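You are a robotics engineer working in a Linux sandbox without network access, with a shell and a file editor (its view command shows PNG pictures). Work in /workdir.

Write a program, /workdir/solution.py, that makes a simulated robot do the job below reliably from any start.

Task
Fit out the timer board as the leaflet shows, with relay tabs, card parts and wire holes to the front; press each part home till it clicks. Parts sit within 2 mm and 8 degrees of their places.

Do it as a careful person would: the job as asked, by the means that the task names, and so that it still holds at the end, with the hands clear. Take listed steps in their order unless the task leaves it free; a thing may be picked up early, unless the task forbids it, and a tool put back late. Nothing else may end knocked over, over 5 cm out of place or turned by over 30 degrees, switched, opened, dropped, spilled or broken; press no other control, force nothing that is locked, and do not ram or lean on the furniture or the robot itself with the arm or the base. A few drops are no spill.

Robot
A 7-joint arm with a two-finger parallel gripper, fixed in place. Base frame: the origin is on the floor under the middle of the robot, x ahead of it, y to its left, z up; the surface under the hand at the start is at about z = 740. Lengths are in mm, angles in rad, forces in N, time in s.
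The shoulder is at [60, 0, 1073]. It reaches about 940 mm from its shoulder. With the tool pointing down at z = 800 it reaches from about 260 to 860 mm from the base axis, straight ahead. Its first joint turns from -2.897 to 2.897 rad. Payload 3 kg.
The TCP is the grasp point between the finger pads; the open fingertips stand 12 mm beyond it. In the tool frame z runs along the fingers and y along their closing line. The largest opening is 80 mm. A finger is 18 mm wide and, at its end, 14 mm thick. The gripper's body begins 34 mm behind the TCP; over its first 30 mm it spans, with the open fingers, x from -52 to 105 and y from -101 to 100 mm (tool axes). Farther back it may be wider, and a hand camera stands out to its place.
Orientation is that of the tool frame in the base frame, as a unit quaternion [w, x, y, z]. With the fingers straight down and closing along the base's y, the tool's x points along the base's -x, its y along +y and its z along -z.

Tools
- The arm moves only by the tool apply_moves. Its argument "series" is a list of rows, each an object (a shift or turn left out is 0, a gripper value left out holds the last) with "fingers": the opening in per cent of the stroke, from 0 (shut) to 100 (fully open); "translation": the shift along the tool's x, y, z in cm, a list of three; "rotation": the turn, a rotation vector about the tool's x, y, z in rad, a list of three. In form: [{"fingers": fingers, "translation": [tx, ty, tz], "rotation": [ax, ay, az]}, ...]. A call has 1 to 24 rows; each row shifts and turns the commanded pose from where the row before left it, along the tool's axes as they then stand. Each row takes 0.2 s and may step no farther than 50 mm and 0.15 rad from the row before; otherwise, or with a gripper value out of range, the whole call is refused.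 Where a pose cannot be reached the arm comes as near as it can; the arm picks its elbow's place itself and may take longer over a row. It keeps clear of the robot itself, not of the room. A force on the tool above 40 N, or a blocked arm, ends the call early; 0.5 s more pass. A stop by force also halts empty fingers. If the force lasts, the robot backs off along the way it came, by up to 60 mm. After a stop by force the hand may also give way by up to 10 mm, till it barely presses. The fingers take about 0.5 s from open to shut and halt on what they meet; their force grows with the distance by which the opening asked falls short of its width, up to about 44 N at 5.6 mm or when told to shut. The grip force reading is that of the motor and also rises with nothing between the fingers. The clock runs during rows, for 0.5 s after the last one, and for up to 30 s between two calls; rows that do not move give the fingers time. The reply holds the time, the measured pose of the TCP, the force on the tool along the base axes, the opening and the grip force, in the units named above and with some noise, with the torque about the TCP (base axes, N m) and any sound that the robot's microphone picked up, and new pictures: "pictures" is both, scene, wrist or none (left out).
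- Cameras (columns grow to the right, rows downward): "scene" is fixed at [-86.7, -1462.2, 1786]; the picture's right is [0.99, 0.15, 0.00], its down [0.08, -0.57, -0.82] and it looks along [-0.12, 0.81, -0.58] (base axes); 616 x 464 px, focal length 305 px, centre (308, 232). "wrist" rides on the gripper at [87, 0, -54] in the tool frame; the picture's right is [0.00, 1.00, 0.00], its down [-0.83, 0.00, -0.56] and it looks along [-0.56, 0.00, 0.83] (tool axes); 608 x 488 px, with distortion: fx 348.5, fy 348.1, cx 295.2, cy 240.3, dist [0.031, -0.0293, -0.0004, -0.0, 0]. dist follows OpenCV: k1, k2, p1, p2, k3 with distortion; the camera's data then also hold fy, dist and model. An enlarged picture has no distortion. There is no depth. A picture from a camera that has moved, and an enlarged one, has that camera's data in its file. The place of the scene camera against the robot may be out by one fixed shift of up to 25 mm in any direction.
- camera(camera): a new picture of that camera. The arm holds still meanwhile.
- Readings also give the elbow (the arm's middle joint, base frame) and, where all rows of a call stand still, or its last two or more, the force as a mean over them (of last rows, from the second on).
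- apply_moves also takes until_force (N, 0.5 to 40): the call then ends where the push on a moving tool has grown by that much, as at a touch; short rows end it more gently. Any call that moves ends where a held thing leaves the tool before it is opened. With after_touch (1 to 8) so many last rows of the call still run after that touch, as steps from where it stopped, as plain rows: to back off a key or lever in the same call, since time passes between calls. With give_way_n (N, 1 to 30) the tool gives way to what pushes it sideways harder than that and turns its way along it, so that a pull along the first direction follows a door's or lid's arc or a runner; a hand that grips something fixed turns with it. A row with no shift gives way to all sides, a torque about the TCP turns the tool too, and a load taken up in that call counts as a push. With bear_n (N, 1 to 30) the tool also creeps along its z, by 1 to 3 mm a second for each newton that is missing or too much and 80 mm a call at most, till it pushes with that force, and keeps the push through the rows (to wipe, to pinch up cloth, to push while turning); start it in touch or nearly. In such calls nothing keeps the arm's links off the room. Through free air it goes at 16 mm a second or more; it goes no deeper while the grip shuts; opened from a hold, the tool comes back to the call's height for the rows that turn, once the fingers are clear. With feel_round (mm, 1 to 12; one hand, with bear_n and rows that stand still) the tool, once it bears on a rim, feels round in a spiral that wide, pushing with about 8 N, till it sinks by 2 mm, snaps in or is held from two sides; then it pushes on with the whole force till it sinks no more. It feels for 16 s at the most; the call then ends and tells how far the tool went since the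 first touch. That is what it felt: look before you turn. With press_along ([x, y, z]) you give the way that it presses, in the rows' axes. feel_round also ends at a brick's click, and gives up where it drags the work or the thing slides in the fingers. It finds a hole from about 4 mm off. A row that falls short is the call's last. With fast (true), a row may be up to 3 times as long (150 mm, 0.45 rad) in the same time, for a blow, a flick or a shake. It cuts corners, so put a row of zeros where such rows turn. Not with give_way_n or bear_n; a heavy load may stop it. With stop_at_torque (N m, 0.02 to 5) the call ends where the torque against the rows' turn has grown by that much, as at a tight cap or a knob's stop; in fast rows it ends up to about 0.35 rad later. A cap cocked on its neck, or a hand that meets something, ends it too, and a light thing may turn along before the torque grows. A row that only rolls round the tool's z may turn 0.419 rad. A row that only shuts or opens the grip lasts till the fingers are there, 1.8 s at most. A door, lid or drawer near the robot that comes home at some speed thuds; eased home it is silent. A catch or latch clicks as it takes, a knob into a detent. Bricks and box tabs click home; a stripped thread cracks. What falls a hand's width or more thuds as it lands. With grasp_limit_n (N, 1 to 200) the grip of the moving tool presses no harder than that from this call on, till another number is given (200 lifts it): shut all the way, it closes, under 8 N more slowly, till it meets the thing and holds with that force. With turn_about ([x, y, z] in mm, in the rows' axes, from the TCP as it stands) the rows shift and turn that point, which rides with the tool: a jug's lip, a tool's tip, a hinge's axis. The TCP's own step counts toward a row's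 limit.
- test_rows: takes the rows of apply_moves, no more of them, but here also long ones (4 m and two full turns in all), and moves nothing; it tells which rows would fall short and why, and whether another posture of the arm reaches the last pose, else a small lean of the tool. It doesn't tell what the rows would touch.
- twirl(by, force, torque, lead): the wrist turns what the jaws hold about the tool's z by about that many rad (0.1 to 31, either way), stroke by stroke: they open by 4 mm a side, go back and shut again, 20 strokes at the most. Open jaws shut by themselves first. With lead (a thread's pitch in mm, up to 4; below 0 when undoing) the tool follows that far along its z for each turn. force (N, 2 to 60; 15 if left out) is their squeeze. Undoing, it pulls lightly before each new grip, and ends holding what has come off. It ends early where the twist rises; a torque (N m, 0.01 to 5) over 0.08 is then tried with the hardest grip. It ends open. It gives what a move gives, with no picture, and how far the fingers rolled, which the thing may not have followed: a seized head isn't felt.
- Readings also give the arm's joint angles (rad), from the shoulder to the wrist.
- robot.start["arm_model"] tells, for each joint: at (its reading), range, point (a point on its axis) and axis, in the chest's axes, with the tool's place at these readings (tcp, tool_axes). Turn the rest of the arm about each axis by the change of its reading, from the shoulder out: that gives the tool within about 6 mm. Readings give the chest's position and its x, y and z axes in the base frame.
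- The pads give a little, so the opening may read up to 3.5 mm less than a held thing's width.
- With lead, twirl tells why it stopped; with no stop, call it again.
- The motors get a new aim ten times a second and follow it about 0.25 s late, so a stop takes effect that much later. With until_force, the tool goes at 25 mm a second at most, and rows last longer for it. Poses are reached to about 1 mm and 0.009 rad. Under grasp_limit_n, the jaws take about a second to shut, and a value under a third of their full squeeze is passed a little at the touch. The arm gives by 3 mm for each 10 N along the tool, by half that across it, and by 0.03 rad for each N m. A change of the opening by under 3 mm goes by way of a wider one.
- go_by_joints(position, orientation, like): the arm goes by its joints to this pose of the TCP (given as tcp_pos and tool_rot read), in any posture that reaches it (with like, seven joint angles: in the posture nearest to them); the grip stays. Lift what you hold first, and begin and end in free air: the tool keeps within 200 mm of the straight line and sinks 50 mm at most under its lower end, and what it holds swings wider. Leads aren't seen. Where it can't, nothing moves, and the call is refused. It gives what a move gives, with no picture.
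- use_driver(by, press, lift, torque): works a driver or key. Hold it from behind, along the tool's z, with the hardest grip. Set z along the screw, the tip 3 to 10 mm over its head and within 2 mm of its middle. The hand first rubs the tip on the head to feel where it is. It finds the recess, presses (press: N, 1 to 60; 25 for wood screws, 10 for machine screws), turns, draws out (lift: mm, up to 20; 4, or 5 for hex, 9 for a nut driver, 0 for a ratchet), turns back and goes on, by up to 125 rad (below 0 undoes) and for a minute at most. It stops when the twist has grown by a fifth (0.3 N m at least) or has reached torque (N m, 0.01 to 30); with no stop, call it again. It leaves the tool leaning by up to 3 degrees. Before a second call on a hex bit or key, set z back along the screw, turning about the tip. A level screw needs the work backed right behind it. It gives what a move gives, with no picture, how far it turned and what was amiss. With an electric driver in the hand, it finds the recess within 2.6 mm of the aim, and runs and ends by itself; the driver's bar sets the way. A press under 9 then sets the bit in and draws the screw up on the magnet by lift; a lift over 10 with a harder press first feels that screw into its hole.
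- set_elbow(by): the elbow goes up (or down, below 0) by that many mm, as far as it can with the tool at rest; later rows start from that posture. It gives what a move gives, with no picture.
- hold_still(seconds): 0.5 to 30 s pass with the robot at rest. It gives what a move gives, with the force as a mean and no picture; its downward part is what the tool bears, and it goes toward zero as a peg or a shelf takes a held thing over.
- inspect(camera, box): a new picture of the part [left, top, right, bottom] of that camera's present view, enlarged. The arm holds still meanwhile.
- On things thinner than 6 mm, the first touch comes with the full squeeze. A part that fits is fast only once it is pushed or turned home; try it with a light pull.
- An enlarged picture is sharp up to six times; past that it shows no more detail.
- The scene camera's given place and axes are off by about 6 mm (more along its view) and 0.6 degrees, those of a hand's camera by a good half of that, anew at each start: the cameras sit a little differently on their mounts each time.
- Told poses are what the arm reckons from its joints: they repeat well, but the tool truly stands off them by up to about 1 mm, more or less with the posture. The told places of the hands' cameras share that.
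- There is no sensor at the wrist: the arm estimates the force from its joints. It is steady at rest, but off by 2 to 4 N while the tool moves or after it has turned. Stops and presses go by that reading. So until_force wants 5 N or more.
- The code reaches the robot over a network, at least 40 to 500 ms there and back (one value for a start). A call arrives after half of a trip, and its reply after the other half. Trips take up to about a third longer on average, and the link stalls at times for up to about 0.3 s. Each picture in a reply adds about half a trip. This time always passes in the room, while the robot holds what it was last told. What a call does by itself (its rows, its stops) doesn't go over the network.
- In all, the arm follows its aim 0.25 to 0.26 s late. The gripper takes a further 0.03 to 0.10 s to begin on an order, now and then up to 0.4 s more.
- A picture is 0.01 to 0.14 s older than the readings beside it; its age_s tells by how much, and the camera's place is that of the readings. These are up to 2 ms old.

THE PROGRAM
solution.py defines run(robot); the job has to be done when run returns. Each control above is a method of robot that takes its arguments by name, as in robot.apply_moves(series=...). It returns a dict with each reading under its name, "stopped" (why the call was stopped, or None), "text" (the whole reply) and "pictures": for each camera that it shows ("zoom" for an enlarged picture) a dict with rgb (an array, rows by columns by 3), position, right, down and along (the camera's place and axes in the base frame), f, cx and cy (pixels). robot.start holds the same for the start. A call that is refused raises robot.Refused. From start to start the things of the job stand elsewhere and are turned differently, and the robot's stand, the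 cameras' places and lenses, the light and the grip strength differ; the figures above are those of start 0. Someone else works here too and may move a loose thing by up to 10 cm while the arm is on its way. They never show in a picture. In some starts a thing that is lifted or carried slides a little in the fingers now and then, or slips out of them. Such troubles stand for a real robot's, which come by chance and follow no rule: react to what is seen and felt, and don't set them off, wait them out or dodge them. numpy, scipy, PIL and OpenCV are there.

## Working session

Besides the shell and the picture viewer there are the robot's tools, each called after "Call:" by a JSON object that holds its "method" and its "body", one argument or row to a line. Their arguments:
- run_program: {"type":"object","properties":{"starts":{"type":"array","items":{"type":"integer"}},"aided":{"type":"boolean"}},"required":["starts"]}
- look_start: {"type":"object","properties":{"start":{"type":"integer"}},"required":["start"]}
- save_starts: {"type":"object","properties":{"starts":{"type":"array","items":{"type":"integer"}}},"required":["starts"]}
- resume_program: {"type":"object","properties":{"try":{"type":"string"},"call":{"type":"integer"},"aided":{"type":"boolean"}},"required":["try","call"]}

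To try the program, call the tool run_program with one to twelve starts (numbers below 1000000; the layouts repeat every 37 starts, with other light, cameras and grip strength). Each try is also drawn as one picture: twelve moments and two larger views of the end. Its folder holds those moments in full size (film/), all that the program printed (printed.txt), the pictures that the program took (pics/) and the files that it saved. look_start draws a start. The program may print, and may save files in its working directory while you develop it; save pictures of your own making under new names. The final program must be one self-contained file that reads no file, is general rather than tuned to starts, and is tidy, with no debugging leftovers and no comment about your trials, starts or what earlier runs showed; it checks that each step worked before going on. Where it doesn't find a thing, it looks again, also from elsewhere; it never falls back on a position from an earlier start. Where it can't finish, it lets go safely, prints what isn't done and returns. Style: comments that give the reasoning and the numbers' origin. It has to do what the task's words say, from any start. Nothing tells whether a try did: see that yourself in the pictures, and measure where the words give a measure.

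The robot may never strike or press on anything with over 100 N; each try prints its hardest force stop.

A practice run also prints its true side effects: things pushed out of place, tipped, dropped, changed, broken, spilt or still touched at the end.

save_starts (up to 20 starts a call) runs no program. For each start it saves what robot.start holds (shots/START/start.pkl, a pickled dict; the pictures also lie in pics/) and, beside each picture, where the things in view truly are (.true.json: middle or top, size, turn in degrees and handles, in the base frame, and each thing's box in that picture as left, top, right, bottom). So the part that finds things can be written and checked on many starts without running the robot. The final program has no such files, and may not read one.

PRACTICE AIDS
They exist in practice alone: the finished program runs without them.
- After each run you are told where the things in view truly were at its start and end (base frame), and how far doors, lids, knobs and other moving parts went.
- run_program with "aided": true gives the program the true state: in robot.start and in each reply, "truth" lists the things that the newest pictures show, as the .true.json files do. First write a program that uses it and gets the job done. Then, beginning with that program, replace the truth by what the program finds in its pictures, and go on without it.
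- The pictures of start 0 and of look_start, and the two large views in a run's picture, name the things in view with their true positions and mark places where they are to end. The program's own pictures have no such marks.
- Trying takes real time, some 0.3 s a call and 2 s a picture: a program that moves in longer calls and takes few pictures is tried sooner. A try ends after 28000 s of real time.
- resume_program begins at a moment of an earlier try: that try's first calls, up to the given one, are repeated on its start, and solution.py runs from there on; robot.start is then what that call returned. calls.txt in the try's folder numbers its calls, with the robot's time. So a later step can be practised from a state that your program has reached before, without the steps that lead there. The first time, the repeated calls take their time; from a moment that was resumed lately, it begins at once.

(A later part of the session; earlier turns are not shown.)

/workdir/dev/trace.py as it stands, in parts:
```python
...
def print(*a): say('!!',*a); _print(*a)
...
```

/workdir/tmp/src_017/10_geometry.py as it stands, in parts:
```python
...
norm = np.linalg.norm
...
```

Call:
{"method": "run_program", "body": {
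  "starts": [5,24,25,26,27,28,29,30,32,33,34,36]
}}

```text
start 5: the program ran to its end; ended at 740 s after 390 calls; force stops 0; side effects: none; picture: runs/018_start5/film.png
truly, at the start (base frame, mm): finned heat sink middle [546.0, 282.0, 753.0], turned -14.0 degrees; orange push pin middle [495.0, 529.0, 757.0], turned -112.0 degrees; orange push pin middle [512.0, 443.0, 760.0], turned -169.0 degrees; red display card middle [400.0, 591.0, 770.0], turned -45.0 degrees; purple logic card middle [436.0, 627.0, 770.0], turned -45.0 degrees; cartridge fuse middle [770.0, 301.0, 756.0], turned -45.0 degrees; cartridge fuse middle [743.0, 274.0, 756.0], turned -45.0 degrees; blue relay middle [398.0, 412.0, 761.0], turned 36.0 degrees; yellow relay middle [500.0, 365.0, 761.0], turned 171.0 degrees; blue relay middle [455.0, 389.0, 761.0], turned -21.0 degrees; short terminal block middle [661.0, 138.0, 751.0], turned -83.0 degrees; long terminal block middle [853.0, 335.0, 751.0], turned -102.0 degrees; leaflet middle [691.0, 612.0, 873.0], turned -39.0 degrees
truly, at the end (base frame, mm): finned heat sink middle [650.0, 410.0, 781.0], turned 135.0 degrees; orange push pin middle [671.0, 388.0, 773.0], turned -92.0 degrees; orange push pin middle [629.0, 431.0, 773.0], turned 99.0 degrees; red display card middle [553.0, 519.0, 785.0], turned -45.0 degrees; purple logic card middle [602.0, 472.0, 785.0], turned -45.0 degrees; cartridge fuse middle [585.0, 344.0, 769.0], turned -45.0 degrees; cartridge fuse middle [610.0, 370.0, 769.0], turned -45.0 degrees; blue relay middle [562.0, 438.0, 781.0], turned -45.0 degrees; yellow relay middle [535.0, 465.0, 781.0], turned -45.0 degrees; blue relay middle [509.0, 491.0, 781.0], turned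 -45.0 degrees; short terminal block middle [469.0, 455.0, 772.0], turned -45.0 degrees; medium terminal block middle [494.0, 429.0, 772.0], turned -45.0 degrees; long terminal block middle [527.0, 397.0, 772.0], turned -45.0 degrees; leaflet middle [691.0, 612.0, 873.0], turned -39.0 degrees; red trackball ball middle [763.0, 119.0, 764.0], turned 54.0 degrees
All parts are fitted.

start 24: the program ran to its end; ended at 1013 s after 482 calls; force stops 0; side effects: none; picture: runs/018_start24/film.png
truly, at the start (base frame, mm): finned heat sink middle [537.0, 243.0, 753.0], turned 27.0 degrees; red display card middle [364.0, 626.0, 770.0], turned -45.0 degrees; purple logic card middle [400.0, 662.0, 770.0], turned -45.0 degrees; cartridge fuse middle [735.0, 336.0, 756.0], turned -45.0 degrees; cartridge fuse middle [708.0, 309.0, 756.0], turned -45.0 degrees; blue relay middle [336.0, 423.0, 761.0], turned 8.0 degrees; yellow relay middle [437.0, 378.0, 761.0], turned -127.0 degrees; blue relay middle [380.0, 399.0, 761.0], turned -40.0 degrees; red trackball ball middle [736.0, 177.0, 764.0], turned 52.0 degrees; small white dish middle [736.0, 177.0, 750.0], turned 52.0 degrees
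truly, at the end (base frame, mm): finned heat sink middle [615.0, 445.0, 781.0], turned -45.0 degrees; orange push pin middle [522.0, 659.0, 747.0], turned 165.0 degrees; orange push pin middle [593.0, 466.0, 773.0], turned 115.0 degrees; red display card middle [518.0, 555.0, 785.0], turned -45.0 degrees; purple logic card middle [233.0, 665.0, 742.0], turned -133.0 degrees; cartridge fuse middle [550.0, 379.0, 769.0], turned -45.0 degrees; cartridge fuse middle [575.0, 405.0, 769.0], turned -45.0 degrees; blue relay middle [527.0, 473.0, 781.0], turned -45.0 degrees; yellow relay middle [500.0, 500.0, 781.0], turned -44.0 degrees; blue relay middle [473.0, 527.0, 781.0], turned -45.0 degrees; short terminal block middle [433.0, 490.0, 772.0], turned -45.0 degrees; medium terminal block middle [459.0, 465.0, 772.0], turned -45.0 degrees; long terminal block middle [491.0, 432.0, 772.0], turned -45.0 degrees; leaflet middle [775.0, 567.0, 873.0], turned -46.0 degrees; small white dish middle [736.0, 177.0, 750.0], turned 52.0 degrees
heat sink: the arm stopped on its way (stopped in row 8: the held thing left the tool; the commanded pose is now the measured one)
push pin: it isn't where it was
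push pin: it met something as it was set down
purple logic card: it met something as it was set down
GAVE UP the push pin couldn't be found, taken or pressed home
GAVE UP the purple logic card couldn't be found, taken or pressed home
All parts are fitted.

start 25: the program ran to its end; ended at 802 s after 494 calls; force stops 0; side effects: none; picture: runs/018_start25/film.png
truly, at the start (base frame, mm): finned heat sink middle [559.0, 100.0, 753.0], turned -1.0 degrees; orange push pin middle [432.0, 390.0, 760.0], turned -11.0 degrees; orange push pin middle [286.0, 392.0, 751.0], turned 70.0 degrees; red display card middle [294.0, 555.0, 770.0], turned -45.0 degrees; purple logic card middle [330.0, 591.0, 770.0], turned -45.0 degrees; cartridge fuse middle [664.0, 265.0, 756.0], turned -45.0 degrees; cartridge fuse middle [637.0, 238.0, 756.0], turned -45.0 degrees; blue relay middle [211.0, 429.0, 761.0], turned 8.0 degrees; yellow relay middle [406.0, 325.0, 761.0], turned 49.0 degrees; blue relay middle [310.0, 349.0, 761.0], turned -22.0 degrees; short terminal block middle [580.0, 272.0, 751.0], turned 141.0 degrees; medium terminal block middle [440.0, 214.0, 751.0], turned -49.0 degrees; long terminal block middle [614.0, 377.0, 754.0], turned -163.0 degrees; leaflet middle [629.0, 562.0, 873.0], turned -47.0 degrees
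truly, at the end (base frame, mm): finned heat sink middle [543.0, 374.0, 781.0], turned 135.0 degrees; orange push pin middle [523.0, 395.0, 773.0], turned -100.0 degrees; orange push pin middle [565.0, 353.0, 773.0], turned -150.0 degrees; red display card middle [447.0, 484.0, 785.0], turned -45.0 degrees; purple logic card middle [496.0, 437.0, 785.0], turned -45.0 degrees; cartridge fuse middle [479.0, 309.0, 769.0], turned 135.0 degrees; cartridge fuse middle [504.0, 334.0, 769.0], turned -45.0 degrees; blue relay middle [456.0, 402.0, 781.0], turned -45.0 degrees; yellow relay middle [429.0, 429.0, 781.0], turned -45.0 degrees; blue relay middle [402.0, 456.0, 781.0], turned -45.0 degrees; short terminal block middle [363.0, 419.0, 772.0], turned -45.0 degrees; medium terminal block middle [388.0, 394.0, 772.0], turned -45.0 degrees; long terminal block middle [421.0, 361.0, 772.0], turned -45.0 degrees; leaflet middle [629.0, 562.0, 873.0], turned -47.0 degrees; red trackball ball middle [695.0, 119.0, 764.0], turned 50.0 degrees
long terminal block: the arm stopped on its way (stopped in row 11: the held thing left the tool; the commanded pose is now the measured one)
All parts are fitted.

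start 26: the program ran to its end; ended at 644 s after 365 calls; force stops 0; side effects: none; picture: runs/018_start26/film.png
truly, at the start (base frame, mm): finned heat sink middle [563.0, 505.0, 753.0], turned 135.0 degrees; red display card middle [294.0, 626.0, 770.0], turned -45.0 degrees; purple logic card middle [330.0, 662.0, 770.0], turned -45.0 degrees; cartridge fuse middle [664.0, 336.0, 756.0], turned -45.0 degrees; cartridge fuse middle [637.0, 309.0, 756.0], turned -45.0 degrees; blue relay middle [239.0, 481.0, 761.0], turned 81.0 degrees; yellow relay middle [405.0, 291.0, 761.0], turned -105.0 degrees; blue relay middle [303.0, 456.0, 761.0], turned -103.0 degrees; short terminal block middle [352.0, 383.0, 751.0], turned 63.0 degrees; medium terminal block middle [395.0, 355.0, 751.0], turned 79.0 degrees; long terminal block middle [519.0, 210.0, 751.0], turned -126.0 degrees; red trackball ball middle [650.0, 148.0, 764.0], turned 43.0 degrees; small white dish middle [650.0, 148.0, 750.0], turned 43.0 degrees
truly, at the end (base frame, mm): finned heat sink middle [544.0, 445.0, 781.0], turned 135.0 degrees; orange push pin middle [565.0, 424.0, 773.0], turned -15.0 degrees; orange push pin middle [523.0, 466.0, 773.0], turned 107.0 degrees; red display card middle [447.0, 555.0, 785.0], turned -45.0 degrees; purple logic card middle [496.0, 508.0, 785.0], turned -45.0 degrees; cartridge fuse middle [479.0, 379.0, 769.0], turned 135.0 degrees; cartridge fuse middle [504.0, 405.0, 769.0], turned -45.0 degrees; blue relay middle [456.0, 473.0, 781.0], turned -45.0 degrees; yellow relay middle [429.0, 500.0, 781.0], turned -45.0 degrees; blue relay middle [402.0, 527.0, 781.0], turned -45.0 degrees; short terminal block middle [363.0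, 490.0, 772.0], turned -45.0 degrees; medium terminal block middle [388.0, 465.0, 772.0], turned -45.0 degrees; long terminal block middle [421.0, 432.0, 772.0], turned -45.0 degrees; leaflet middle [633.0, 633.0, 873.0], turned -45.0 degrees
All parts are fitted.

start 27: the program ran to its end; ended at 1408 s after 544 calls; force stops 0; side effects: none; picture: runs/018_start27/film.png
truly, at the start (base frame, mm): finned heat sink middle [376.0, 532.0, 753.0], turned -139.0 degrees; orange push pin middle [437.0, 298.0, 751.0], turned 139.0 degrees; orange push pin middle [435.0, 591.0, 751.0], turned 158.0 degrees; red display card middle [329.0, 591.0, 770.0], turned -45.0 degrees; purple logic card middle [365.0, 627.0, 770.0], turned -45.0 degrees; cartridge fuse middle [699.0, 301.0, 756.0], turned -45.0 degrees; cartridge fuse middle [672.0, 274.0, 756.0], turned -45.0 degrees; blue relay middle [318.0, 448.0, 761.0], turned 50.0 degrees; yellow relay middle [396.0, 328.0, 761.0], turned 20.0 degrees; blue relay middle [328.0, 378.0, 761.0], turned -76.0 degrees; short terminal block middle [499.0, 257.0, 751.0], turned -170.0 degrees; medium terminal block middle [748.0, 235.0, 746.0], turned -140.0 degrees; long terminal block middle [808.0, 286.0, 751.0], turned 174.0 degrees
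truly, at the end (base frame, mm): finned heat sink middle [579.0, 410.0, 781.0], turned -45.0 degrees; orange push pin middle [558.0, 431.0, 773.0], turned -70.0 degrees; orange push pin middle [600.0, 388.0, 773.0], turned -123.0 degrees; red display card middle [483.0, 520.0, 785.0], turned -45.0 degrees; purple logic card middle [532.0, 472.0, 785.0], turned -45.0 degrees; cartridge fuse middle [514.0, 344.0, 769.0], turned 135.0 degrees; cartridge fuse middle [540.0, 369.0, 769.0], turned 135.0 degrees; blue relay middle [438.0, 492.0, 781.0], turned -45.0 degrees; yellow relay middle [465.0, 464.0, 781.0], turned -45.0 degrees; blue relay middle [492.0, 438.0, 781.0], turned -45.0 degrees; short terminal block middle [398.0, 455.0, 772.0], turned -45.0 degrees; medium terminal block middle [748.0, 235.0, 746.0], turned -140.0 degrees; long terminal block middle [456.0, 397.0, 772.0], turned -45.0 degrees; leaflet middle [613.0, 625.0, 873.0], turned -40.0 degrees
heat sink: the arm stopped on its way (stopped in row 14: the held thing left the tool; the commanded pose is now the measured one)
heat sink: it met something as it was set down
blue relay: it isn't where it was
GAVE UP the medium terminal block couldn't be found, taken or pressed home
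All parts are fitted.

start 28: the program ran to its end; ended at 588 s after 350 calls; force stops 0; side effects: none; picture: runs/018_start28/film.png
truly, at the start (base frame, mm): finned heat sink middle [550.0, 178.0, 753.0], turned -10.0 degrees; orange push pin middle [271.0, 503.0, 751.0], turned 138.0 degrees; orange push pin middle [658.0, 407.0, 751.0], turned -153.0 degrees; red display card middle [400.0, 520.0, 770.0], turned -45.0 degrees; purple logic card middle [436.0, 556.0, 770.0], turned -45.0 degrees; cartridge fuse middle [770.0, 230.0, 756.0], turned -45.0 degrees; cartridge fuse middle [743.0, 203.0, 756.0], turned -45.0 degrees; blue relay middle [297.0, 411.0, 761.0], turned -72.0 degrees; yellow relay middle [459.0, 226.0, 761.0], turned 29.0 degrees; blue relay middle [358.0, 382.0, 761.0], turned -75.0 degrees; short terminal block middle [469.0, 293.0, 751.0], turned -56.0 degrees; medium terminal block middle [719.0, 290.0, 751.0], turned 86.0 degrees; long terminal block middle [409.0, 279.0, 751.0], turned 106.0 degrees
truly, at the end (base frame, mm): finned heat sink middle [650.0, 339.0, 781.0], turned 135.0 degrees; orange push pin middle [671.0, 318.0, 773.0], turned 136.0 degrees; orange push pin middle [629.0, 360.0, 773.0], turned 105.0 degrees; red display card middle [553.0, 449.0, 785.0], turned -45.0 degrees; purple logic card middle [602.0, 401.0, 785.0], turned -45.0 degrees; cartridge fuse middle [585.0, 273.0, 769.0], turned -45.0 degrees; cartridge fuse middle [611.0, 299.0, 769.0], turned 135.0 degrees; blue relay middle [562.0, 367.0, 781.0], turned -45.0 degrees; yellow relay middle [535.0, 394.0, 781.0], turned -45.0 degrees; blue relay middle [508.0, 421.0, 781.0], turned -45.0 degrees; short terminal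 block middle [469.0, 384.0, 772.0], turned -45.0 degrees; medium terminal block middle [494.0, 359.0, 772.0], turned -45.0 degrees; long terminal block middle [527.0, 326.0, 772.0], turned -45.0 degrees; leaflet middle [736.0, 509.0, 873.0], turned -47.0 degrees; red trackball ball middle [755.0, 59.0, 764.0], turned 48.0 degrees; small white dish middle [755.0, 59.0, 750.0], turned 48.0 degrees
heat sink: it isn't where it was
All parts are fitted.

start 29: the program ran to its end; ended at 759 s after 385 calls; force stops 0; side effects: none; picture: runs/018_start29/film.png
truly, at the start (base frame, mm): finned heat sink middle [484.0, -234.0, 753.0], turned -92.0 degrees; orange push pin middle [470.0, 141.0, 751.0], turned 12.0 degrees; orange push pin middle [452.0, 227.0, 751.0], turned 96.0 degrees; red display card middle [600.0, 135.0, 770.0], turned -90.0 degrees; purple logic card middle [651.0, 135.0, 770.0], turned -90.0 degrees; cartridge fuse middle [657.0, -332.0, 756.0], turned -90.0 degrees; cartridge fuse middle [619.0, -332.0, 756.0], turned -90.0 degrees; blue relay middle [486.0, 87.0, 761.0], turned 54.0 degrees; yellow relay middle [461.0, -120.0, 761.0], turned -3.0 degrees; blue relay middle [469.0, -53.0, 761.0], turned -120.0 degrees; long terminal block middle [806.0, -389.0, 751.0], turned 32.0 degrees
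truly, at the end (base frame, mm): finned heat sink middle [649.0, -170.0, 781.0], turned 90.0 degrees; orange push pin middle [649.0, -140.0, 773.0], turned 166.0 degrees; orange push pin middle [649.0, -200.0, 773.0], turned -13.0 degrees; red display card middle [659.0, -24.0, 785.0], turned -90.0 degrees; purple logic card middle [660.0, -92.0, 785.0], turned -90.0 degrees; cartridge fuse middle [557.0, -170.0, 769.0], turned -90.0 degrees; cartridge fuse middle [593.0, -170.0, 769.0], turned -90.0 degrees; blue relay middle [607.0, -88.0, 781.0], turned -90.0 degrees; yellow relay middle [607.0, -50.0, 781.0], turned -90.0 degrees; blue relay middle [607.0, -12.0, 781.0], turned -90.0 degrees; short terminal block middle [553.0, -10.0, 772.0], turned -90.0 degrees; medium terminal block middle [553.0, -46.0, 772.0], turned -90.0 degrees; long terminal block middle [553.0, -92.0, 772.0], turned -90.0 degrees; leaflet middle [843.0, -16.0, 873.0], turned -88.0 degrees
All parts are fitted.

start 30: the program ran to its end; ended at 898 s after 480 calls; force stops 0; side effects: none; picture: runs/018_start30/film.png
truly, at the start (base frame, mm): finned heat sink middle [575.0, 183.0, 753.0], turned 152.0 degrees; orange push pin middle [388.0, 287.0, 751.0], turned 147.0 degrees; orange push pin middle [460.0, 498.0, 751.0], turned 108.0 degrees; red display card middle [400.0, 520.0, 770.0], turned -45.0 degrees; purple logic card middle [436.0, 556.0, 770.0], turned -45.0 degrees; cartridge fuse middle [770.0, 230.0, 756.0], turned -45.0 degrees; cartridge fuse middle [743.0, 203.0, 756.0], turned -45.0 degrees; blue relay middle [409.0, 351.0, 761.0], turned 34.0 degrees; yellow relay middle [501.0, 224.0, 761.0], turned -2.0 degrees; blue relay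 middle [402.0, 408.0, 761.0], turned -48.0 degrees; short terminal block middle [755.0, 349.0, 751.0], turned 34.0 degrees; long terminal block middle [825.0, 325.0, 751.0], turned -96.0 degrees
truly, at the end (base frame, mm): finned heat sink middle [650.0, 339.0, 781.0], turned 135.0 degrees; orange push pin middle [671.0, 317.0, 773.0], turned 161.0 degrees; orange push pin middle [629.0, 360.0, 773.0], turned 56.0 degrees; red display card middle [554.0, 449.0, 785.0], turned -45.0 degrees; purple logic card middle [603.0, 402.0, 785.0], turned -45.0 degrees; cartridge fuse middle [585.0, 274.0, 769.0], turned 135.0 degrees; cartridge fuse middle [610.0, 299.0, 769.0], turned 135.0 degrees; blue relay middle [562.0, 367.0, 781.0], turned -45.0 degrees; yellow relay middle [535.0, 394.0, 781.0], turned -45.0 degrees; blue relay middle [508.0, 421.0, 781.0], turned -45.0 degrees; short terminal block middle [831.0, 369.0, 752.0], turned 34.0 degrees; medium terminal block middle [494.0, 358.0, 772.0], turned -45.0 degrees; long terminal block middle [527.0, 326.0, 772.0], turned -45.0 degrees; leaflet middle [629.0, 569.0, 873.0], turned -44.0 degrees; red trackball ball middle [765.0, 58.0, 764.0], turned 43.0 degrees; small white dish middle [765.0, 58.0, 750.0], turned 43.0 degrees
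blue relay: the arm stopped on its way (stopped in row 7: the held thing left the tool; the commanded pose is now the measured one)
short terminal block: it isn't where it was
GAVE UP the short terminal block couldn't be found, taken or pressed home
All parts are fitted.

start 32: the program ran to its end; ended at 778 s after 392 calls; force stops 0; side effects: none; picture: runs/018_start32/film.png
truly, at the start (base frame, mm): finned heat sink middle [544.0, 329.0, 753.0], turned -148.0 degrees; orange push pin middle [411.0, 597.0, 756.0], turned 92.0 degrees; orange push pin middle [502.0, 714.0, 751.0], turned 167.0 degrees; red display card middle [435.0, 626.0, 770.0], turned -45.0 degrees; purple logic card middle [471.0, 662.0, 770.0], turned -45.0 degrees; cartridge fuse middle [805.0, 336.0, 756.0], turned -45.0 degrees; cartridge fuse middle [779.0, 309.0, 756.0], turned -45.0 degrees; blue relay middle [389.0, 450.0, 761.0], turned 172.0 degrees; yellow relay middle [507.0, 377.0, 761.0], turned 16.0 degrees; blue relay middle [459.0, 402.0, 761.0], turned -25.0 degrees; short terminal block middle [658.0, 556.0, 751.0], turned 167.0 degrees; medium terminal block middle [580.0, 260.0, 751.0], turned 59.0 degrees; long terminal block middle [636.0, 237.0, 751.0], turned 74.0 degrees
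truly, at the end (base frame, mm): finned heat sink middle [685.0, 445.0, 781.0], turned -45.0 degrees; orange push pin middle [664.0, 466.0, 773.0], turned -162.0 degrees; orange push pin middle [707.0, 424.0, 773.0], turned -97.0 degrees; red display card middle [589.0, 555.0, 785.0], turned -45.0 degrees; purple logic card middle [638.0, 507.0, 785.0], turned -45.0 degrees; cartridge fuse middle [620.0, 379.0, 769.0], turned -45.0 degrees; cartridge fuse middle [645.0, 405.0, 769.0], turned 135.0 degrees; blue relay middle [598.0, 473.0, 781.0], turned -45.0 degrees; yellow relay middle [571.0, 500.0, 781.0], turned -45.0 degrees; blue relay middle [544.0, 527.0, 781.0], turned -45.0 degrees; short terminal block middle [504.0, 490.0, 772.0], turned -45.0 degrees; medium terminal block middle [530.0, 465.0, 772.0], turned -45.0 degrees; long terminal block middle [562.0, 432.0, 772.0], turned -45.0 degrees; leaflet middle [768.0, 631.0, 873.0], turned -44.0 degrees; red trackball ball middle [778.0, 153.0, 764.0], turned 32.0 degrees; small white dish middle [778.0, 153.0, 750.0], turned 32.0 degrees
blue relay: it isn't where it was
All parts are fitted.

start 33: the program ran to its end; ended at 609 s after 377 calls; force stops 0; side effects: none; picture: runs/018_start33/film.png
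truly, at the start (base frame, mm): finned heat sink middle [675.0, 116.0, 753.0], turned -144.0 degrees; orange push pin middle [448.0, 379.0, 751.0], turned -160.0 degrees; orange push pin middle [622.0, 358.0, 760.0], turned -93.0 degrees; red display card middle [435.0, 555.0, 770.0], turned -45.0 degrees; cartridge fuse middle [805.0, 265.0, 756.0], turned -45.0 degrees; cartridge fuse middle [779.0, 238.0, 756.0], turned -45.0 degrees; blue relay middle [402.0, 400.0, 761.0], turned 70.0 degrees; yellow relay middle [492.0, 288.0, 761.0], turned 47.0 degrees; blue relay middle [429.0, 337.0, 761.0], turned -55.0 degrees; short terminal block middle [491.0, 359.0, 751.0], turned -75.0 degrees; medium terminal block middle [545.0, 215.0, 751.0], turned 78.0 degrees; long terminal block middle [578.0, 189.0, 751.0], turned 53.0 degrees
truly, at the end (base frame, mm): finned heat sink middle [685.0, 374.0, 781.0], turned 135.0 degrees; orange push pin middle [706.0, 353.0, 773.0], turned -148.0 degrees; orange push pin middle [664.0, 395.0, 773.0], turned -92.0 degrees; red display card middle [589.0, 484.0, 785.0], turned -45.0 degrees; purple logic card middle [638.0, 436.0, 785.0], turned -45.0 degrees; cartridge fuse middle [620.0, 309.0, 769.0], turned 135.0 degrees; cartridge fuse middle [646.0, 335.0, 769.0], turned 135.0 degrees; blue relay middle [544.0, 456.0, 781.0], turned -45.0 degrees; yellow relay middle [571.0, 429.0, 781.0], turned -45.0 degrees; blue relay middle [597.0, 402.0, 781.0], turned -45.0 degrees; short terminal block middle [504.0, 419.0, 772.0], turned -45.0 degrees; medium terminal block middle [530.0, 394.0, 772.0], turned -45.0 degrees; long terminal block middle [562.0, 361.0, 772.0], turned -45.0 degrees; leaflet middle [796.0,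 527.0, 873.0], turned -41.0 degrees; red trackball ball middle [840.0, 132.0, 764.0], turned 53.0 degrees
All parts are fitted.

start 34: the program ran to its end; ended at 1017 s after 552 calls; force stops 0; side effects: none; picture: runs/018_start34/film.png
truly, at the start (base frame, mm): finned heat sink middle [579.0, 269.0, 753.0], turned 6.0 degrees; red display card middle [435.0, 626.0, 770.0], turned -45.0 degrees; purple logic card middle [471.0, 662.0, 770.0], turned -45.0 degrees; cartridge fuse middle [805.0, 336.0, 756.0], turned -45.0 degrees; cartridge fuse middle [779.0, 309.0, 756.0], turned -45.0 degrees; blue relay middle [416.0, 468.0, 761.0], turned -31.0 degrees; yellow relay middle [502.0, 344.0, 761.0], turned 65.0 degrees; blue relay middle [499.0, 430.0, 761.0], turned -38.0 degrees; long terminal block middle [622.0, 212.0, 751.0], turned -87.0 degrees
truly, at the end (base frame, mm): finned heat sink middle [685.0, 445.0, 781.0], turned 135.0 degrees; orange push pin middle [664.0, 466.0, 773.0], turned -136.0 degrees; orange push pin middle [706.0, 424.0, 773.0], turned -72.0 degrees; red display card middle [589.0, 555.0, 785.0], turned -45.0 degrees; purple logic card middle [638.0, 507.0, 785.0], turned -45.0 degrees; cartridge fuse middle [620.0, 379.0, 769.0], turned -45.0 degrees; cartridge fuse middle [645.0, 405.0, 769.0], turned 135.0 degrees; blue relay middle [598.0, 473.0, 781.0], turned -45.0 degrees; yellow relay middle [571.0, 500.0, 781.0], turned -45.0 degrees; blue relay middle [544.0, 527.0, 781.0], turned -45.0 degrees; short terminal block middle [504.0, 490.0, 772.0], turned -45.0 degrees; medium terminal block middle [632.0, 578.0, 751.0], turned -87.0 degrees; long terminal block middle [562.0, 432.0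, 772.0], turned -45.0 degrees; leaflet middle [781.0, 618.0, 873.0], turned -45.0 degrees; red trackball ball middle [828.0, 197.0, 764.0], turned 32.0 degrees
push pin: it didn't come up with the hand
GAVE UP the medium terminal block couldn't be found, taken or pressed home
All parts are fitted.

start 36: the program ran to its end; ended at 697 s after 408 calls; force stops 0; side effects: none; picture: runs/018_start36/film.png
truly, at the start (base frame, mm): finned heat sink middle [330.0, 324.0, 753.0], turned 157.0 degrees; red display card middle [188.0, 661.0, 770.0], turned -45.0 degrees; purple logic card middle [224.0, 697.0, 770.0], turned -45.0 degrees; cartridge fuse middle [558.0, 371.0, 756.0], turned -45.0 degrees; cartridge fuse middle [531.0, 344.0, 756.0], turned -45.0 degrees; blue relay middle [132.0, 528.0, 761.0], turned -64.0 degrees; yellow relay middle [250.0, 370.0, 761.0], turned 2.0 degrees; blue relay middle [205.0, 466.0, 761.0], turned -129.0 degrees; short terminal block middle [531.0, 445.0, 751.0], turned -160.0 degrees; medium terminal block middle [393.0, 252.0, 751.0], turned -47.0 degrees; long terminal block middle [697.0, 334.0, 751.0], turned -115.0 degrees; red trackball ball middle [574.0, 240.0, 764.0], turned 48.0 degrees; small white dish middle [574.0, 240.0, 750.0], turned 48.0 degrees; teal t-shirt middle [715.0, 33.0, 784.0], its own corners (two of the hem, then the upper outer ends) [[654.0, -39.0, 743.0], [709.0, 53.0, 742.0], [747.0, -113.0, 752.0], [625.0, 27.0, 741.0]], the middle of its top edge [815.0, 88.0, 744.0], 12% lying open
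truly, at the end (base frame, mm): finned heat sink middle [438.0, 481.0, 781.0], turned -45.0 degrees; orange push pin middle [459.0, 459.0, 773.0], turned -60.0 degrees; orange push pin middle [417.0, 501.0, 773.0], turned -166.0 degrees; red display card middle [341.0, 590.0, 785.0], turned -45.0 degrees; purple logic card middle [390.0, 543.0, 785.0], turned -45.0 degrees; cartridge fuse middle [372.0, 415.0, 769.0], turned -45.0 degrees; cartridge fuse middle [398.0, 441.0, 769.0], turned 135.0 degrees; blue relay middle [350.0, 508.0, 781.0], turned -45.0 degrees; yellow relay middle [323.0, 535.0, 781.0], turned -45.0 degrees; blue relay middle [296.0, 562.0, 781.0], turned -45.0 degrees; short terminal block middle [257.0, 525.0, 772.0], turned -45.0 degrees; medium terminal block middle [282.0, 500.0, 772.0], turned -45.0 degrees; long terminal block middle [315.0, 467.0, 772.0], turned -45.0 degrees; leaflet middle [551.0, 616.0, 873.0], turned -46.0 degrees; red trackball ball middle [574.0, 240.0, 764.0], turned 48.0 degrees; small white dish middle [574.0, 240.0, 750.0], turned 48.0 degrees
blue relay: the arm stopped on its way (stopped in row 3: the held thing left the tool; the commanded pose is now the measured one)
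All parts are fitted.
```

```bash
cd /workdir; cut -c1-190 runs/018_start24/trace.txt | sed -n 1,75p
```

```text
[15] examine red [0.69] red display card [-235.    -2.8    5.3] yaw -0 tilt 4
[19] examine orange [0.97] push pin [-240.9  -44.1    5.4] yaw -165 tilt 0
[23] examine orange [0.91] push pin [-226.8  140.2    0.4] yaw 57 tilt 1
[27] examine yellow [0.73] yellow relay [  -8.  -130.7    0.6] yaw -82 tilt 0
[33] examine blue [0.67] blue relay [ -63.8 -156.5   -0. ] yaw 5 tilt 0
[37] examine blue [0.8] blue relay [-111.8 -169.8    0.7] yaw 53 tilt 1
[42] examine purple [0.7] purple logic card [-234.9   47.3    5. ] yaw 0 tilt 3
[46] examine lime [0.64] long terminal block [129.   76.8   6.2] yaw 85 tilt 0
[50] examine lime [0.79] medium terminal block [ 100.9 -122.1   -0. ] yaw 134 tilt 1
[54] examine lime [0.77] short terminal block [  93.3 -163.2    0.5] yaw -137 tilt 1
[58] examine red [0.88] dish with a ball [345.8 -62.8   0.7] yaw -144 tilt 3
[62] examine fuse [0.98] fuse [232.2  11.6  11.1] yaw -180 tilt 0
[66] examine fuse [0.96] fuse [232.   49.7  11. ] yaw -180 tilt 0
[70] examine heat sink [0.91] heat sink [ 158.1 -155.3    0.3] yaw 72 tilt 0
[70] bearings [536.1 464.4 739.5] leaflet [ 97.6 148.1   0. ] yaw -1 tilt 0 parts 14 missing [] cpu 24
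[70] MOVE heat sink own 0.0 final w 36 [ 0.  0. 20.] pick h 72 lean 0 put h -180 lean 0 cpu 4
[78]   picked share 0.69 [ 0.  -0.1 -0. ] gap 35.6 q [ 0.6  0.5 -0.1  2.2  0.1  0.4 -0.1]
[79] !! heat sink: the arm stopped on its way (stopped in row 8: the held thing left the tool; the commanded pose is now the measured one)
[87] examine heat sink [0.88] heat sink [ 154.9 -148.4    0.3] yaw 74 tilt 0
[87] MOVE heat sink own 0.0 final w 36 [ 0.  0. 20.] pick h 74 lean 0 put h 0 lean 0 cpu 4
[98]   picked share 0.71 [ 0.2 -0.2 -0.1] gap 35.6 q [ 0.6  0.5 -0.1  2.2  0.1  0.4 -0.1]
[100]   in hand [0.74, 0.74, 0.74, 0.61] [ 0.1  0.  -0.3] [0.  0.1 0. ]
[106]   HOME board 0.79 [0.  0.1 0.2] pushes 1 dz 0.2 
[106] MOVE push pin own 0.4 final w 13 [ 1.3  0.  26.5] pick h -94 lean 15 put h -180 lean 15 cpu 5
[113] examine orange [] NOTHING at [-226.5  140.1   11.9]
[113] !! push pin: it isn't where it was
[113] MOVE push pin own 0.4 final w 13 [ 0.   0.  26.5] pick h -105 lean 0 put h 0 lean 0 cpu 0
[120]   picked share 0.89 [0.4 0.  0.1] gap 11.2 q [ 0.7  0.8  0.5  1.7 -0.6  0.8 -2.2]
[123]   in hand [0.73, 0.72, 0.53, 0.61] [0.  0.  0.1] [-0.  -0.5  0. ]
[132]   HOME board 0.72 [-0.1  0.1  0.3] pushes 1 dz 0.3 snap
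[139] examine orange [0.91] push pin [-140.7  117.7    7.1] yaw 120 tilt 90
[139] MOVE purple logic card own 0.0 to [-235.    46.5    5.4] yaw -0 tilt 0 w 56 [ 0.  0. 48.] pick h 90 lean 3 put h 90 lean 0 cpu 12
[150]   picked share 0.72 [-0.1  0.1  0. ] gap 55.2 q [ 1.1  0.9  0.   1.4 -0.   0.8  0.3]
[152]   in hand [0.51, 0.53, 0.52, 0.52] [-0.2 -0.1 -0.1] [ 0.  -0.2  0. ]
[163] examine purple [0.73] purple logic card [-235.6   47.1    4.6] yaw -0 tilt 0
[163] MOVE purple logic card own 0.0 to [-235.    46.5    5.4] yaw -0 tilt 0 w 1.6 [ 0.  0. 48.] pick h 180 lean 0 put h -180 lean 0 cpu 10
[172]   picked share 0.64 [-0.3 -0.1  0. ] gap 0.9 q [ 0.9  1.   0.3  1.3 -0.3  0.9 -1.1]
[174]   in hand [0.61, 0.59, 0.58, 0.59] [ 0.1 -0.1 -0. ] [-0.   0.3 -0. ]
[185] examine purple [0.62] purple logic card [-235.6   46.8    2.4] yaw 0 tilt 2
[185] MOVE purple logic card own 0.0 to [-235.    46.5    5.4] yaw -0 tilt 0 w 56 [ 0.  0. 48.] pick h -90 lean 2 put h -90 lean 0 cpu 10
[198]   picked share 0.53 [ 1.1 -0.1  0.6] gap 54.6 q [ 0.7  1.   0.5  1.3 -0.6  0.9 -2.4]
[200]   in hand [0.35, 0.36, 0.36, 0.34] [-1.2  0.9 -0.5] [-0.   0.3 -0. ]
[205] !! push pin: it met something as it was set down
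[207]   in hand [0.33, 0.42, 0.32, 0.24] [-0.1 -0.  -2. ] [-0.   1.9 -0. ]
[212] !! purple logic card: it met something as it was set down
[220] examine purple [0.87] purple logic card [-331.   -71.     7.1] yaw -88 tilt 97
[227] examine orange [0.89] push pin [-140.3  117.8    7.6] yaw 120 tilt 92
[234] examine orange [0.94] push pin [-140.7  117.9    7.3] yaw -60 tilt 90
[241] examine orange [0.82] push pin [-141.2  117.8    7.3] yaw -61 tilt 92
[245] examine orange [] NOTHING at [84.3 48.9 22. ]
[245] NO MOVE
[245] !! GAVE UP the push pin couldn't be found, taken or pressed home
[245] MOVE red display card own 0.0 final w 1.6 [ 0.  0. 48.] pick h 180 lean 4 put h -180 lean 0 cpu 0
[259]   picked share 0.68 [ 0.3 -0.1 -0.1] gap 0.9 q [ 0.9  0.8  0.3  1.6 -0.3  0.7 -1. ]
[261]   in hand [0.65, 0.63, 0.59, 0.63] [0. 0. 0.] [0.  0.2 0. ]
[267]   HOME board 0.86 [ 0.1 -0.1  0.4] pushes 1 dz 0.1 snap
[274] examine purple [0.94] purple logic card [-331.1  -70.5    6.2] yaw -88 tilt 97
[281] examine purple [0.9] purple logic card [-330.7  -70.8    7. ] yaw -88 tilt 97
[288] examine purple [0.92] purple logic card [-331.   -70.7    7.1] yaw -88 tilt 97
[292] examine lime [] NOTHING at [-42.1  54.   22. ]
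[308] examine purple [0.45, 0.48, 0.66] purple logic card [-331.   -70.6    7. ] yaw -88 tilt 97
[308] NO MOVE
[308] !! GAVE UP the purple logic card couldn't be found, taken or pressed home
[308] MOVE fuse own 0.0 final w 9.8 [ 0.   0.  11.2] pick h 0 lean 0 put h 0 lean 0 cpu 0
[318]   picked share 0.90 [0.1 0.4 0.3] gap 9.0 q [ 0.9  1.1 -0.6  1.4  0.7  0.9  0.9]
[321]   in hand [0.89, 0.85, 0.8, 0.87] [ 0.2 -0.  -0.5] [-0.  -0.9 -0. ]
[330]   HOME board 0.66 [-0.1  0.   0.5] pushes 1 dz 1.0 snap
[330] MOVE fuse own 0.0 final w 9.8 [ 0.   0.  11.2] pick h 0 lean 0 put h 0 lean 0 cpu 0
[343]   picked share 0.93 [0.1 0.3 0.3] gap 9.0 q [ 0.6  1.1 -0.2  1.2  0.3  0.9  1.1]
[345]   in hand [0.74, 0.79, 0.75, 0.62] [ 0.6  0.1 -1.3] [ 0.  -3.9 -0. ]
[353]   HOME board 0.84 [-0.2  0.3  0.4] pushes 1 dz 0.9 snap
[353] MOVE blue relay own 0.0 final w 28 [ 0.  0. 35.] pick h -175 lean 0 put h -180 lean 0 cpu 0
[367]   picked share 0.95 [0.1 0.  0.1] gap 27.3 q [ 0.5  0.5  0.4  2.3 -0.4  0.4 -1.3]
[369]   in hand [0.77, 0.6, 0.75, 0.77] [ 0.8  0.  -0.7] [ 0.  -0.2 -0. ]
[378]   HOME board 0.67 [ 0.2 -0.2  0.5] pushes 1 dz 0.7 snap
```

```bash
cd /workdir && for s in 27 30 34; do echo == $s; grep -E 'bearings|!!|medium|short|NO MOVE|to \[' runs/018_start$s/trace.txt | cut -c1-190; done; echo; grep -A8 '!! heat sink: the arm' runs/018_start27/trace.txt | cut -c1-190;  grep -A6 '!! push pin' runs/018_start34/trace.txt | cut -c1-190
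```

```text
== 27
[47] examine lime [0.66] medium terminal block [301.5  39.    5.9] yaw -95 tilt 89
[56] examine lime [0.71] short terminal block [ 121.7 -122.8   -0.2] yaw -125 tilt 1
[82] bearings [498.9 430.8 740.7] leaflet [-52.7 124.    0. ] yaw 5 tilt 0 parts 14 missing [] cpu 27
[95] !! heat sink: the arm stopped on its way (stopped in row 14: the held thing left the tool; the commanded pose is now the measured one)
[130] MOVE heat sink own 1.9 to [ -50. -120.    0.] yaw 180 tilt 0 w 36 [-0.  -2.4 27.8] pick h 149 lean 1 put h 90 lean 10 cpu 46
[150] !! heat sink: it met something as it was set down
[374] MOVE blue relay own 0.5 ROUGH to [-139.9 -125.1    0.1] yaw -120 tilt 0 w 28 [ 0.   0.1 35. ] pick h -105 lean 0 put h 165 lean 0 cpu 18
[407] !! blue relay: it isn't where it was
[430] MOVE short terminal block own 0.1 final w 13 [ 0.   0.  23.5] pick h 55 lean 1 put h -180 lean 0 cpu 0
[462] examine lime [0.61, 0.58, 0.54] medium terminal block [301.7  39.1   5.9] yaw -96 tilt 89
[494] examine lime [0.44, 0.51, 0.62] medium terminal block [302.   39.3   5.9] yaw -95 tilt 88
[500] examine lime [0.76] medium terminal block [301.3  39.4   5.7] yaw -95 tilt 89
[518] examine lime [0.53, 0.58, 0.55] medium terminal block [301.7  39.2   6.9] yaw -95 tilt 92
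[518] NO MOVE
[518] !! GAVE UP the medium terminal block couldn't be found, taken or pressed home
[544] !! All parts are fitted.
== 30
[46] examine lime [0.81] medium terminal block [ 290.2 -162.8   -0.2] yaw 21 tilt 0
[50] examine lime [0.72] short terminal block [137.  123.9   0.4] yaw 78 tilt 1
[71] bearings [572.3 357.9 740. ] leaflet [-107.5   95.5    0. ] yaw 1 tilt 0 parts 14 missing [] cpu 28
[275] !! blue relay: the arm stopped on its way (stopped in row 7: the held thing left the tool; the commanded pose is now the measured one)
[306] MOVE blue relay own 0.4 to [-135. -130.    0.] yaw 90 tilt 0 w 21.5 [-0.  -6.1 36.3] pick h 171 lean 40 put h -180 lean 40 cpu 20
[350] MOVE short terminal block own 1.1 final w 15.24 [-0.  -8.5 22. ] pick h -11 lean 25 put h -90 lean 25 cpu 11
[363] !! short terminal block: it isn't where it was
[374] examine lime [0.62] short terminal block [176.3 191.8   0.1] yaw 79 tilt 1
[398] examine lime [0.73] short terminal block [176.5 191.7  -0. ] yaw 79 tilt 0
[433] examine lime [0.73] short terminal block [176.6 191.8   0. ] yaw 79 tilt 1
[433] NO MOVE
[433] !! GAVE UP the short terminal block couldn't be found, taken or pressed home
[433] MOVE medium terminal block own 0.1 final w 13 [ 0.   0.  23.5] pick h 21 lean 0 put h 0 lean 0 cpu 0
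[480] !! All parts are fitted.
== 34
[27] examine lime [0.68] medium terminal block [-61.6  97.8   0.5] yaw -41 tilt 1
[31] examine lime [0.68] short terminal block [-157.5  108.2    0.3] yaw -7 tilt 1
[71] bearings [605.2 464.  740. ] leaflet [ 15.2 139.    0. ] yaw 0 tilt 0 parts 14 missing [] cpu 29
[71] MOVE short terminal block own 0.0 to [-335.  -100.    -0.4] yaw -0 tilt 0 w 15.24 [-0.  -1.6 21.3] pick h 83 lean 15 put h 90 lean 15 cpu 8
[94] examine lime [0.8] short terminal block [-335.1  -99.3   -0.3] yaw -0 tilt 1
[141] MOVE push pin own 3.5 SLIDE to [-135.   -31.1   41. ] to [-213.   -65.1   11.2] yaw 15 tilt 0 w 13 [-5.   0.  32.5] pick h 0 lean 0 put h 15 lean 0 cpu 8
[165] !! push pin: it didn't come up with the hand
[165] MOVE push pin own 2.7 SLIDE to [-129.   -31.8   41. ] to [-213.   -65.1   11.2] yaw 15 tilt 0 w 13 [ 0.   0.  32.5] pick h -180 lean 0 put h 15 lean 0 cpu 6
[408] MOVE short terminal block own 0.1 final w 13 [ 0.   0.  23.5] pick h 180 lean 1 put h -180 lean 0 cpu 1
[453] examine lime [0.65] medium terminal block [-63.9  95.7   0.4] yaw -42 tilt 8
[488] examine lime [0.66] medium terminal block [-61.6  98.2   0. ] yaw -42 tilt 1
[504] examine lime [0.68] short terminal block [-63.9 102.2   0.1] yaw -41 tilt 4
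[536] NO MOVE
[536] !! GAVE UP the medium terminal block couldn't be found, taken or pressed home
[552] !! All parts are fitted.

[95] !! heat sink: the arm stopped on its way (stopped in row 14: the held thing left the tool; the commanded pose is now the measured one)
[103] examine heat sink [0.06] NOTHING at [-109.  -155.2   15. ]
[107] examine heat sink [0.1] NOTHING at [-167.9 -115.9   15. ]
[111] examine heat sink [0.13] NOTHING at [-226.8   23.2   15. ]
[115] examine heat sink [0.05] NOTHING at [ -28.1 -137.9   15. ]
[122] examine lime [] NOTHING at [-68.4   5.2  22. ]
[126] examine heat sink [0.11] NOTHING at [178.1 187.2  15. ]
[130] examine heat sink [0.66] heat sink [-88.5   6.9  14.3] yaw 59 tilt 9
[130] MOVE heat sink own 1.9 to [ -50. -120.    0.] yaw 180 tilt 0 w 36 [-0.  -2.4 27.8] pick h 149 lean 1 put h 90 lean 10 cpu 46
[165] !! push pin: it didn't come up with the hand
[165] MOVE push pin own 2.7 SLIDE to [-129.   -31.8   41. ] to [-213.   -65.1   11.2] yaw 15 tilt 0 w 13 [ 0.   0.  32.5] pick h -180 lean 0 put h 15 lean 0 cpu 6
[230]   slid True [-132.8  -32.6   41.1]
[231]   picked share 1.00 [-0.4 -0.3  0. ] gap 11.2 q [ 0.8  0.8  0.1  1.6 -0.1  0.7 -1.4]
[234]   in hand [0.58, 0.35, 0.51, 0.35] [6.1 0.2 5.3] [ 0.  18.1 -0. ]
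[236]   in hand [0.61, 0.6, 0.53, 0.49] [ 0.6 -0.  -0.7] [-0.  -0.7  0. ]
[245] examine orange [0.99] push pin [-218.7  -67.    18.2] yaw 78 tilt 1
```

```bash
cd /workdir && cat > dev/moves.py <<'E'
import re,glob,numpy as np
for f in sorted(glob.glob('runs/01[1-9]_*/trace.txt')+glob.glob('runs/0[2-9]*/trace.txt')):
    L=open(f).read().split('\n')
    for i,l in enumerate(L):
        if "isn't where" in l:
            name=l.split('!! ')[1].split(':')[0]
            ex=[(j,m) for j,x in enumerate(L) for m in [re.search(r'examine .*\] '+name+r' \[(.*?)\] (.*)',x)] if m]
            aft=[m for j,m in ex if j>=i-1][:1]
            if not aft: print(f,name,'?'); continue
            p=np.array(aft[0][1].split(),float)
            bef=[m for j,m in ex if j<i-1]
            b=min(bef,key=lambda m:np.linalg.norm(np.array(m[1].split(),float)-p)); q=np.array(b[1].split(),float)
            print(f[5:-10],name,q,b[2],'->',p,aft[0][2],'d',round(np.linalg.norm(p-q)))
E
python3 dev/moves.py; ls scenes; for s in $(seq 0 36); do f=$(ls runs/0{11,12,16,17,18}_start$s/scene.pkl 2>/dev/null | tail -1); [ -n "$f" ] && cp $f scenes/$s.pkl || echo no $s; done; cat dev/why.py
```

```text
012_start21 yellow relay [ 111.5 -161.4    0.3] yaw -27 tilt 1 -> [ 199.  -145.7   -0.4] yaw -29 tilt 0 d 89
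012_start4 heat sink [340.3  82.7   0. ] yaw 56 tilt 0 -> [3.255e+02 1.786e+02 2.000e-01] yaw 59 tilt 0 d 97
012_start4 push pin [76.7  8.8  9.2] yaw 174 tilt 1 -> [79.4  5.9  9.7] yaw -52 tilt 12 d 4
012_start4 push pin [79.4  5.9  9.7] yaw -52 tilt 12 -> [79.3  4.2 10.1] yaw 124 tilt 12 d 2
012_start4 push pin [76.4  7.6  9.1] yaw 178 tilt 2 -> [75.8  6.8  8.4] yaw 174 tilt 2 d 1
012_start4 push pin [76.4  7.6  9.1] yaw 178 tilt 2 -> [76.7  7.8  8.8] yaw 176 tilt 2 d 0
012_start4 push pin [75.8  6.8  8.4] yaw 174 tilt 2 -> [75.8  6.3  8.2] yaw 175 tilt 0 d 1
012_start4 push pin [74.7  5.4  8.4] yaw 177 tilt 0 -> [74.5  5.1  8.5] yaw 175 tilt 2 d 0
runs/012_start4/trace.txt fuse ?
012_start5 heat sink [  87.2 -121.2    0.3] yaw -149 tilt 0 -> [ 8.710e+01 -1.215e+02  1.000e-01] yaw -149 tilt 0 d 0
016_start1 heat sink [ 131.8 -139.4   -0.3] yaw 95 tilt 0 -> [ 104.5 -132.3    0.4] yaw 93 tilt 0 d 28
016_start18 heat sink [ 1.275e+02 -1.485e+02 -1.000e-01] yaw 79 tilt 0 -> [  81.6 -137.8   -0.2] yaw 80 tilt 0 d 47
runs/017_start10/trace.txt heat sink ?
017_start22 medium terminal block [ 2.670e+02 -1.561e+02  2.000e-01] yaw 77 tilt 1 -> [ 346.  -165.7   -0.7] yaw 78 tilt 1 d 80
018_start24 push pin [-226.8  140.2    0.4] yaw 57 tilt 1 -> [-140.7  117.7    7.1] yaw 120 tilt 90 d 89
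runs/018_start27/trace.txt blue relay ?
018_start28 heat sink [ 113.3 -142.5    0.3] yaw -145 tilt 0 -> [ 163.5 -165.3    0.2] yaw 53 tilt 0 d 55
018_start30 short terminal block [137.  123.9   0.4] yaw 78 tilt 1 -> [1.763e+02 1.918e+02 1.000e-01] yaw 79 tilt 1 d 78
018_start32 blue relay [-1.434e+02 -1.634e+02 -1.000e-01] yaw -143 tilt 0 -> [-197.8 -135.7    0.2] yaw -137 tilt 2 d 61
0.pkl
1.pkl
12.pkl
14.pkl
15.pkl
16.pkl
17.pkl
18.pkl
21.pkl
25.pkl
31.pkl
33.pkl
35.pkl
4.pkl
5.pkl
6.pkl
7.pkl
8.pkl
exec(open('dev/plantest.py').read().split("if __name__")[0])
def why(sc,part,frame=None,ign=()):
    kind=part.kind; obstacles=sc.obstacles([part,*ign]); grips=grips_of(kind,True); frame=part.frame if frame is None else frame
    middle = carry(frame, kind.middle)
    by_fingers, by_hand = obstacles.near(middle, 75), obstacles.near(middle, 280)
    rows=[]
    for _, group in itertools.groupby(range(len(grips)), key=lambda n: grips[n].tool[:3, :3].tobytes()):
        group = np.array(list(group)); base = grips[group[0]]
        shifts = carry(inv(base.tool), [grips[number].tool[:3, 3] for number in group])
        for twin in kind.twins:
            tool = frame @ twin @ base.tool
            ln, roll = np.arccos(np.clip(-tool[2, 2], -1, 1)), abs(tool[2, 1])
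            if ln > STEEPEST or roll > (0.6 if kind.round_about is None else 0.2): continue
            f = by_fingers.clearance(finger_solids(base.width + PLAY), tool, shifts); b = by_hand.clearance(HAND, tool, shifts)
            i=np.minimum(f-0.4,b-2).argmax(); j=sc.arm.posture(tool)
            fa=obstacles.room(sc.arm.forearm(j)).min() if j is not None else -99
            h,l=heading_and_lean(tool)
            rows.append((min(f[i]-.4,b[i]-2,fa-62),f"w {base.width} head {np.degrees(wrap(h-heading_of(sc.board))):.0f} lean {np.degrees(ln):.0f} z {(inv(sc.board)@tool)[:3,2].round(2)} fing {f[i]:.1f} body {b[i]:.1f} forearm {fa:.0f}"))
    for r in sorted(rows,key=first,reverse=True)[:4]: print('    ',r[1])
if __name__=='__main__':
  for a in sys.argv[1:]:
    s,name=a.split(':'); sc=any_scene(int(s))
    L=inv(sc.board)@sc.leaflet
    for p in sc.parts:
        if name in p.kind.name:
            print(s,p.kind.name,desc(sc,p.frame),'yaw',round(np.degrees(heading_of(inv(sc.board)@p.frame))),'r',round(norm(p.middle[:2])),'in leaflet',carry(inv(sc.leaflet),p.middle).round(),'leaflet',L[:2,3].round(),round(np.degrees(heading_of(L))),'near',[(o.kind.name,(carry(inv(sc.board),o.middle)).round()[:2]) for o in sc.parts if o is not p and norm(o.middle-p.middle)<60])
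            why(sc,p)
```

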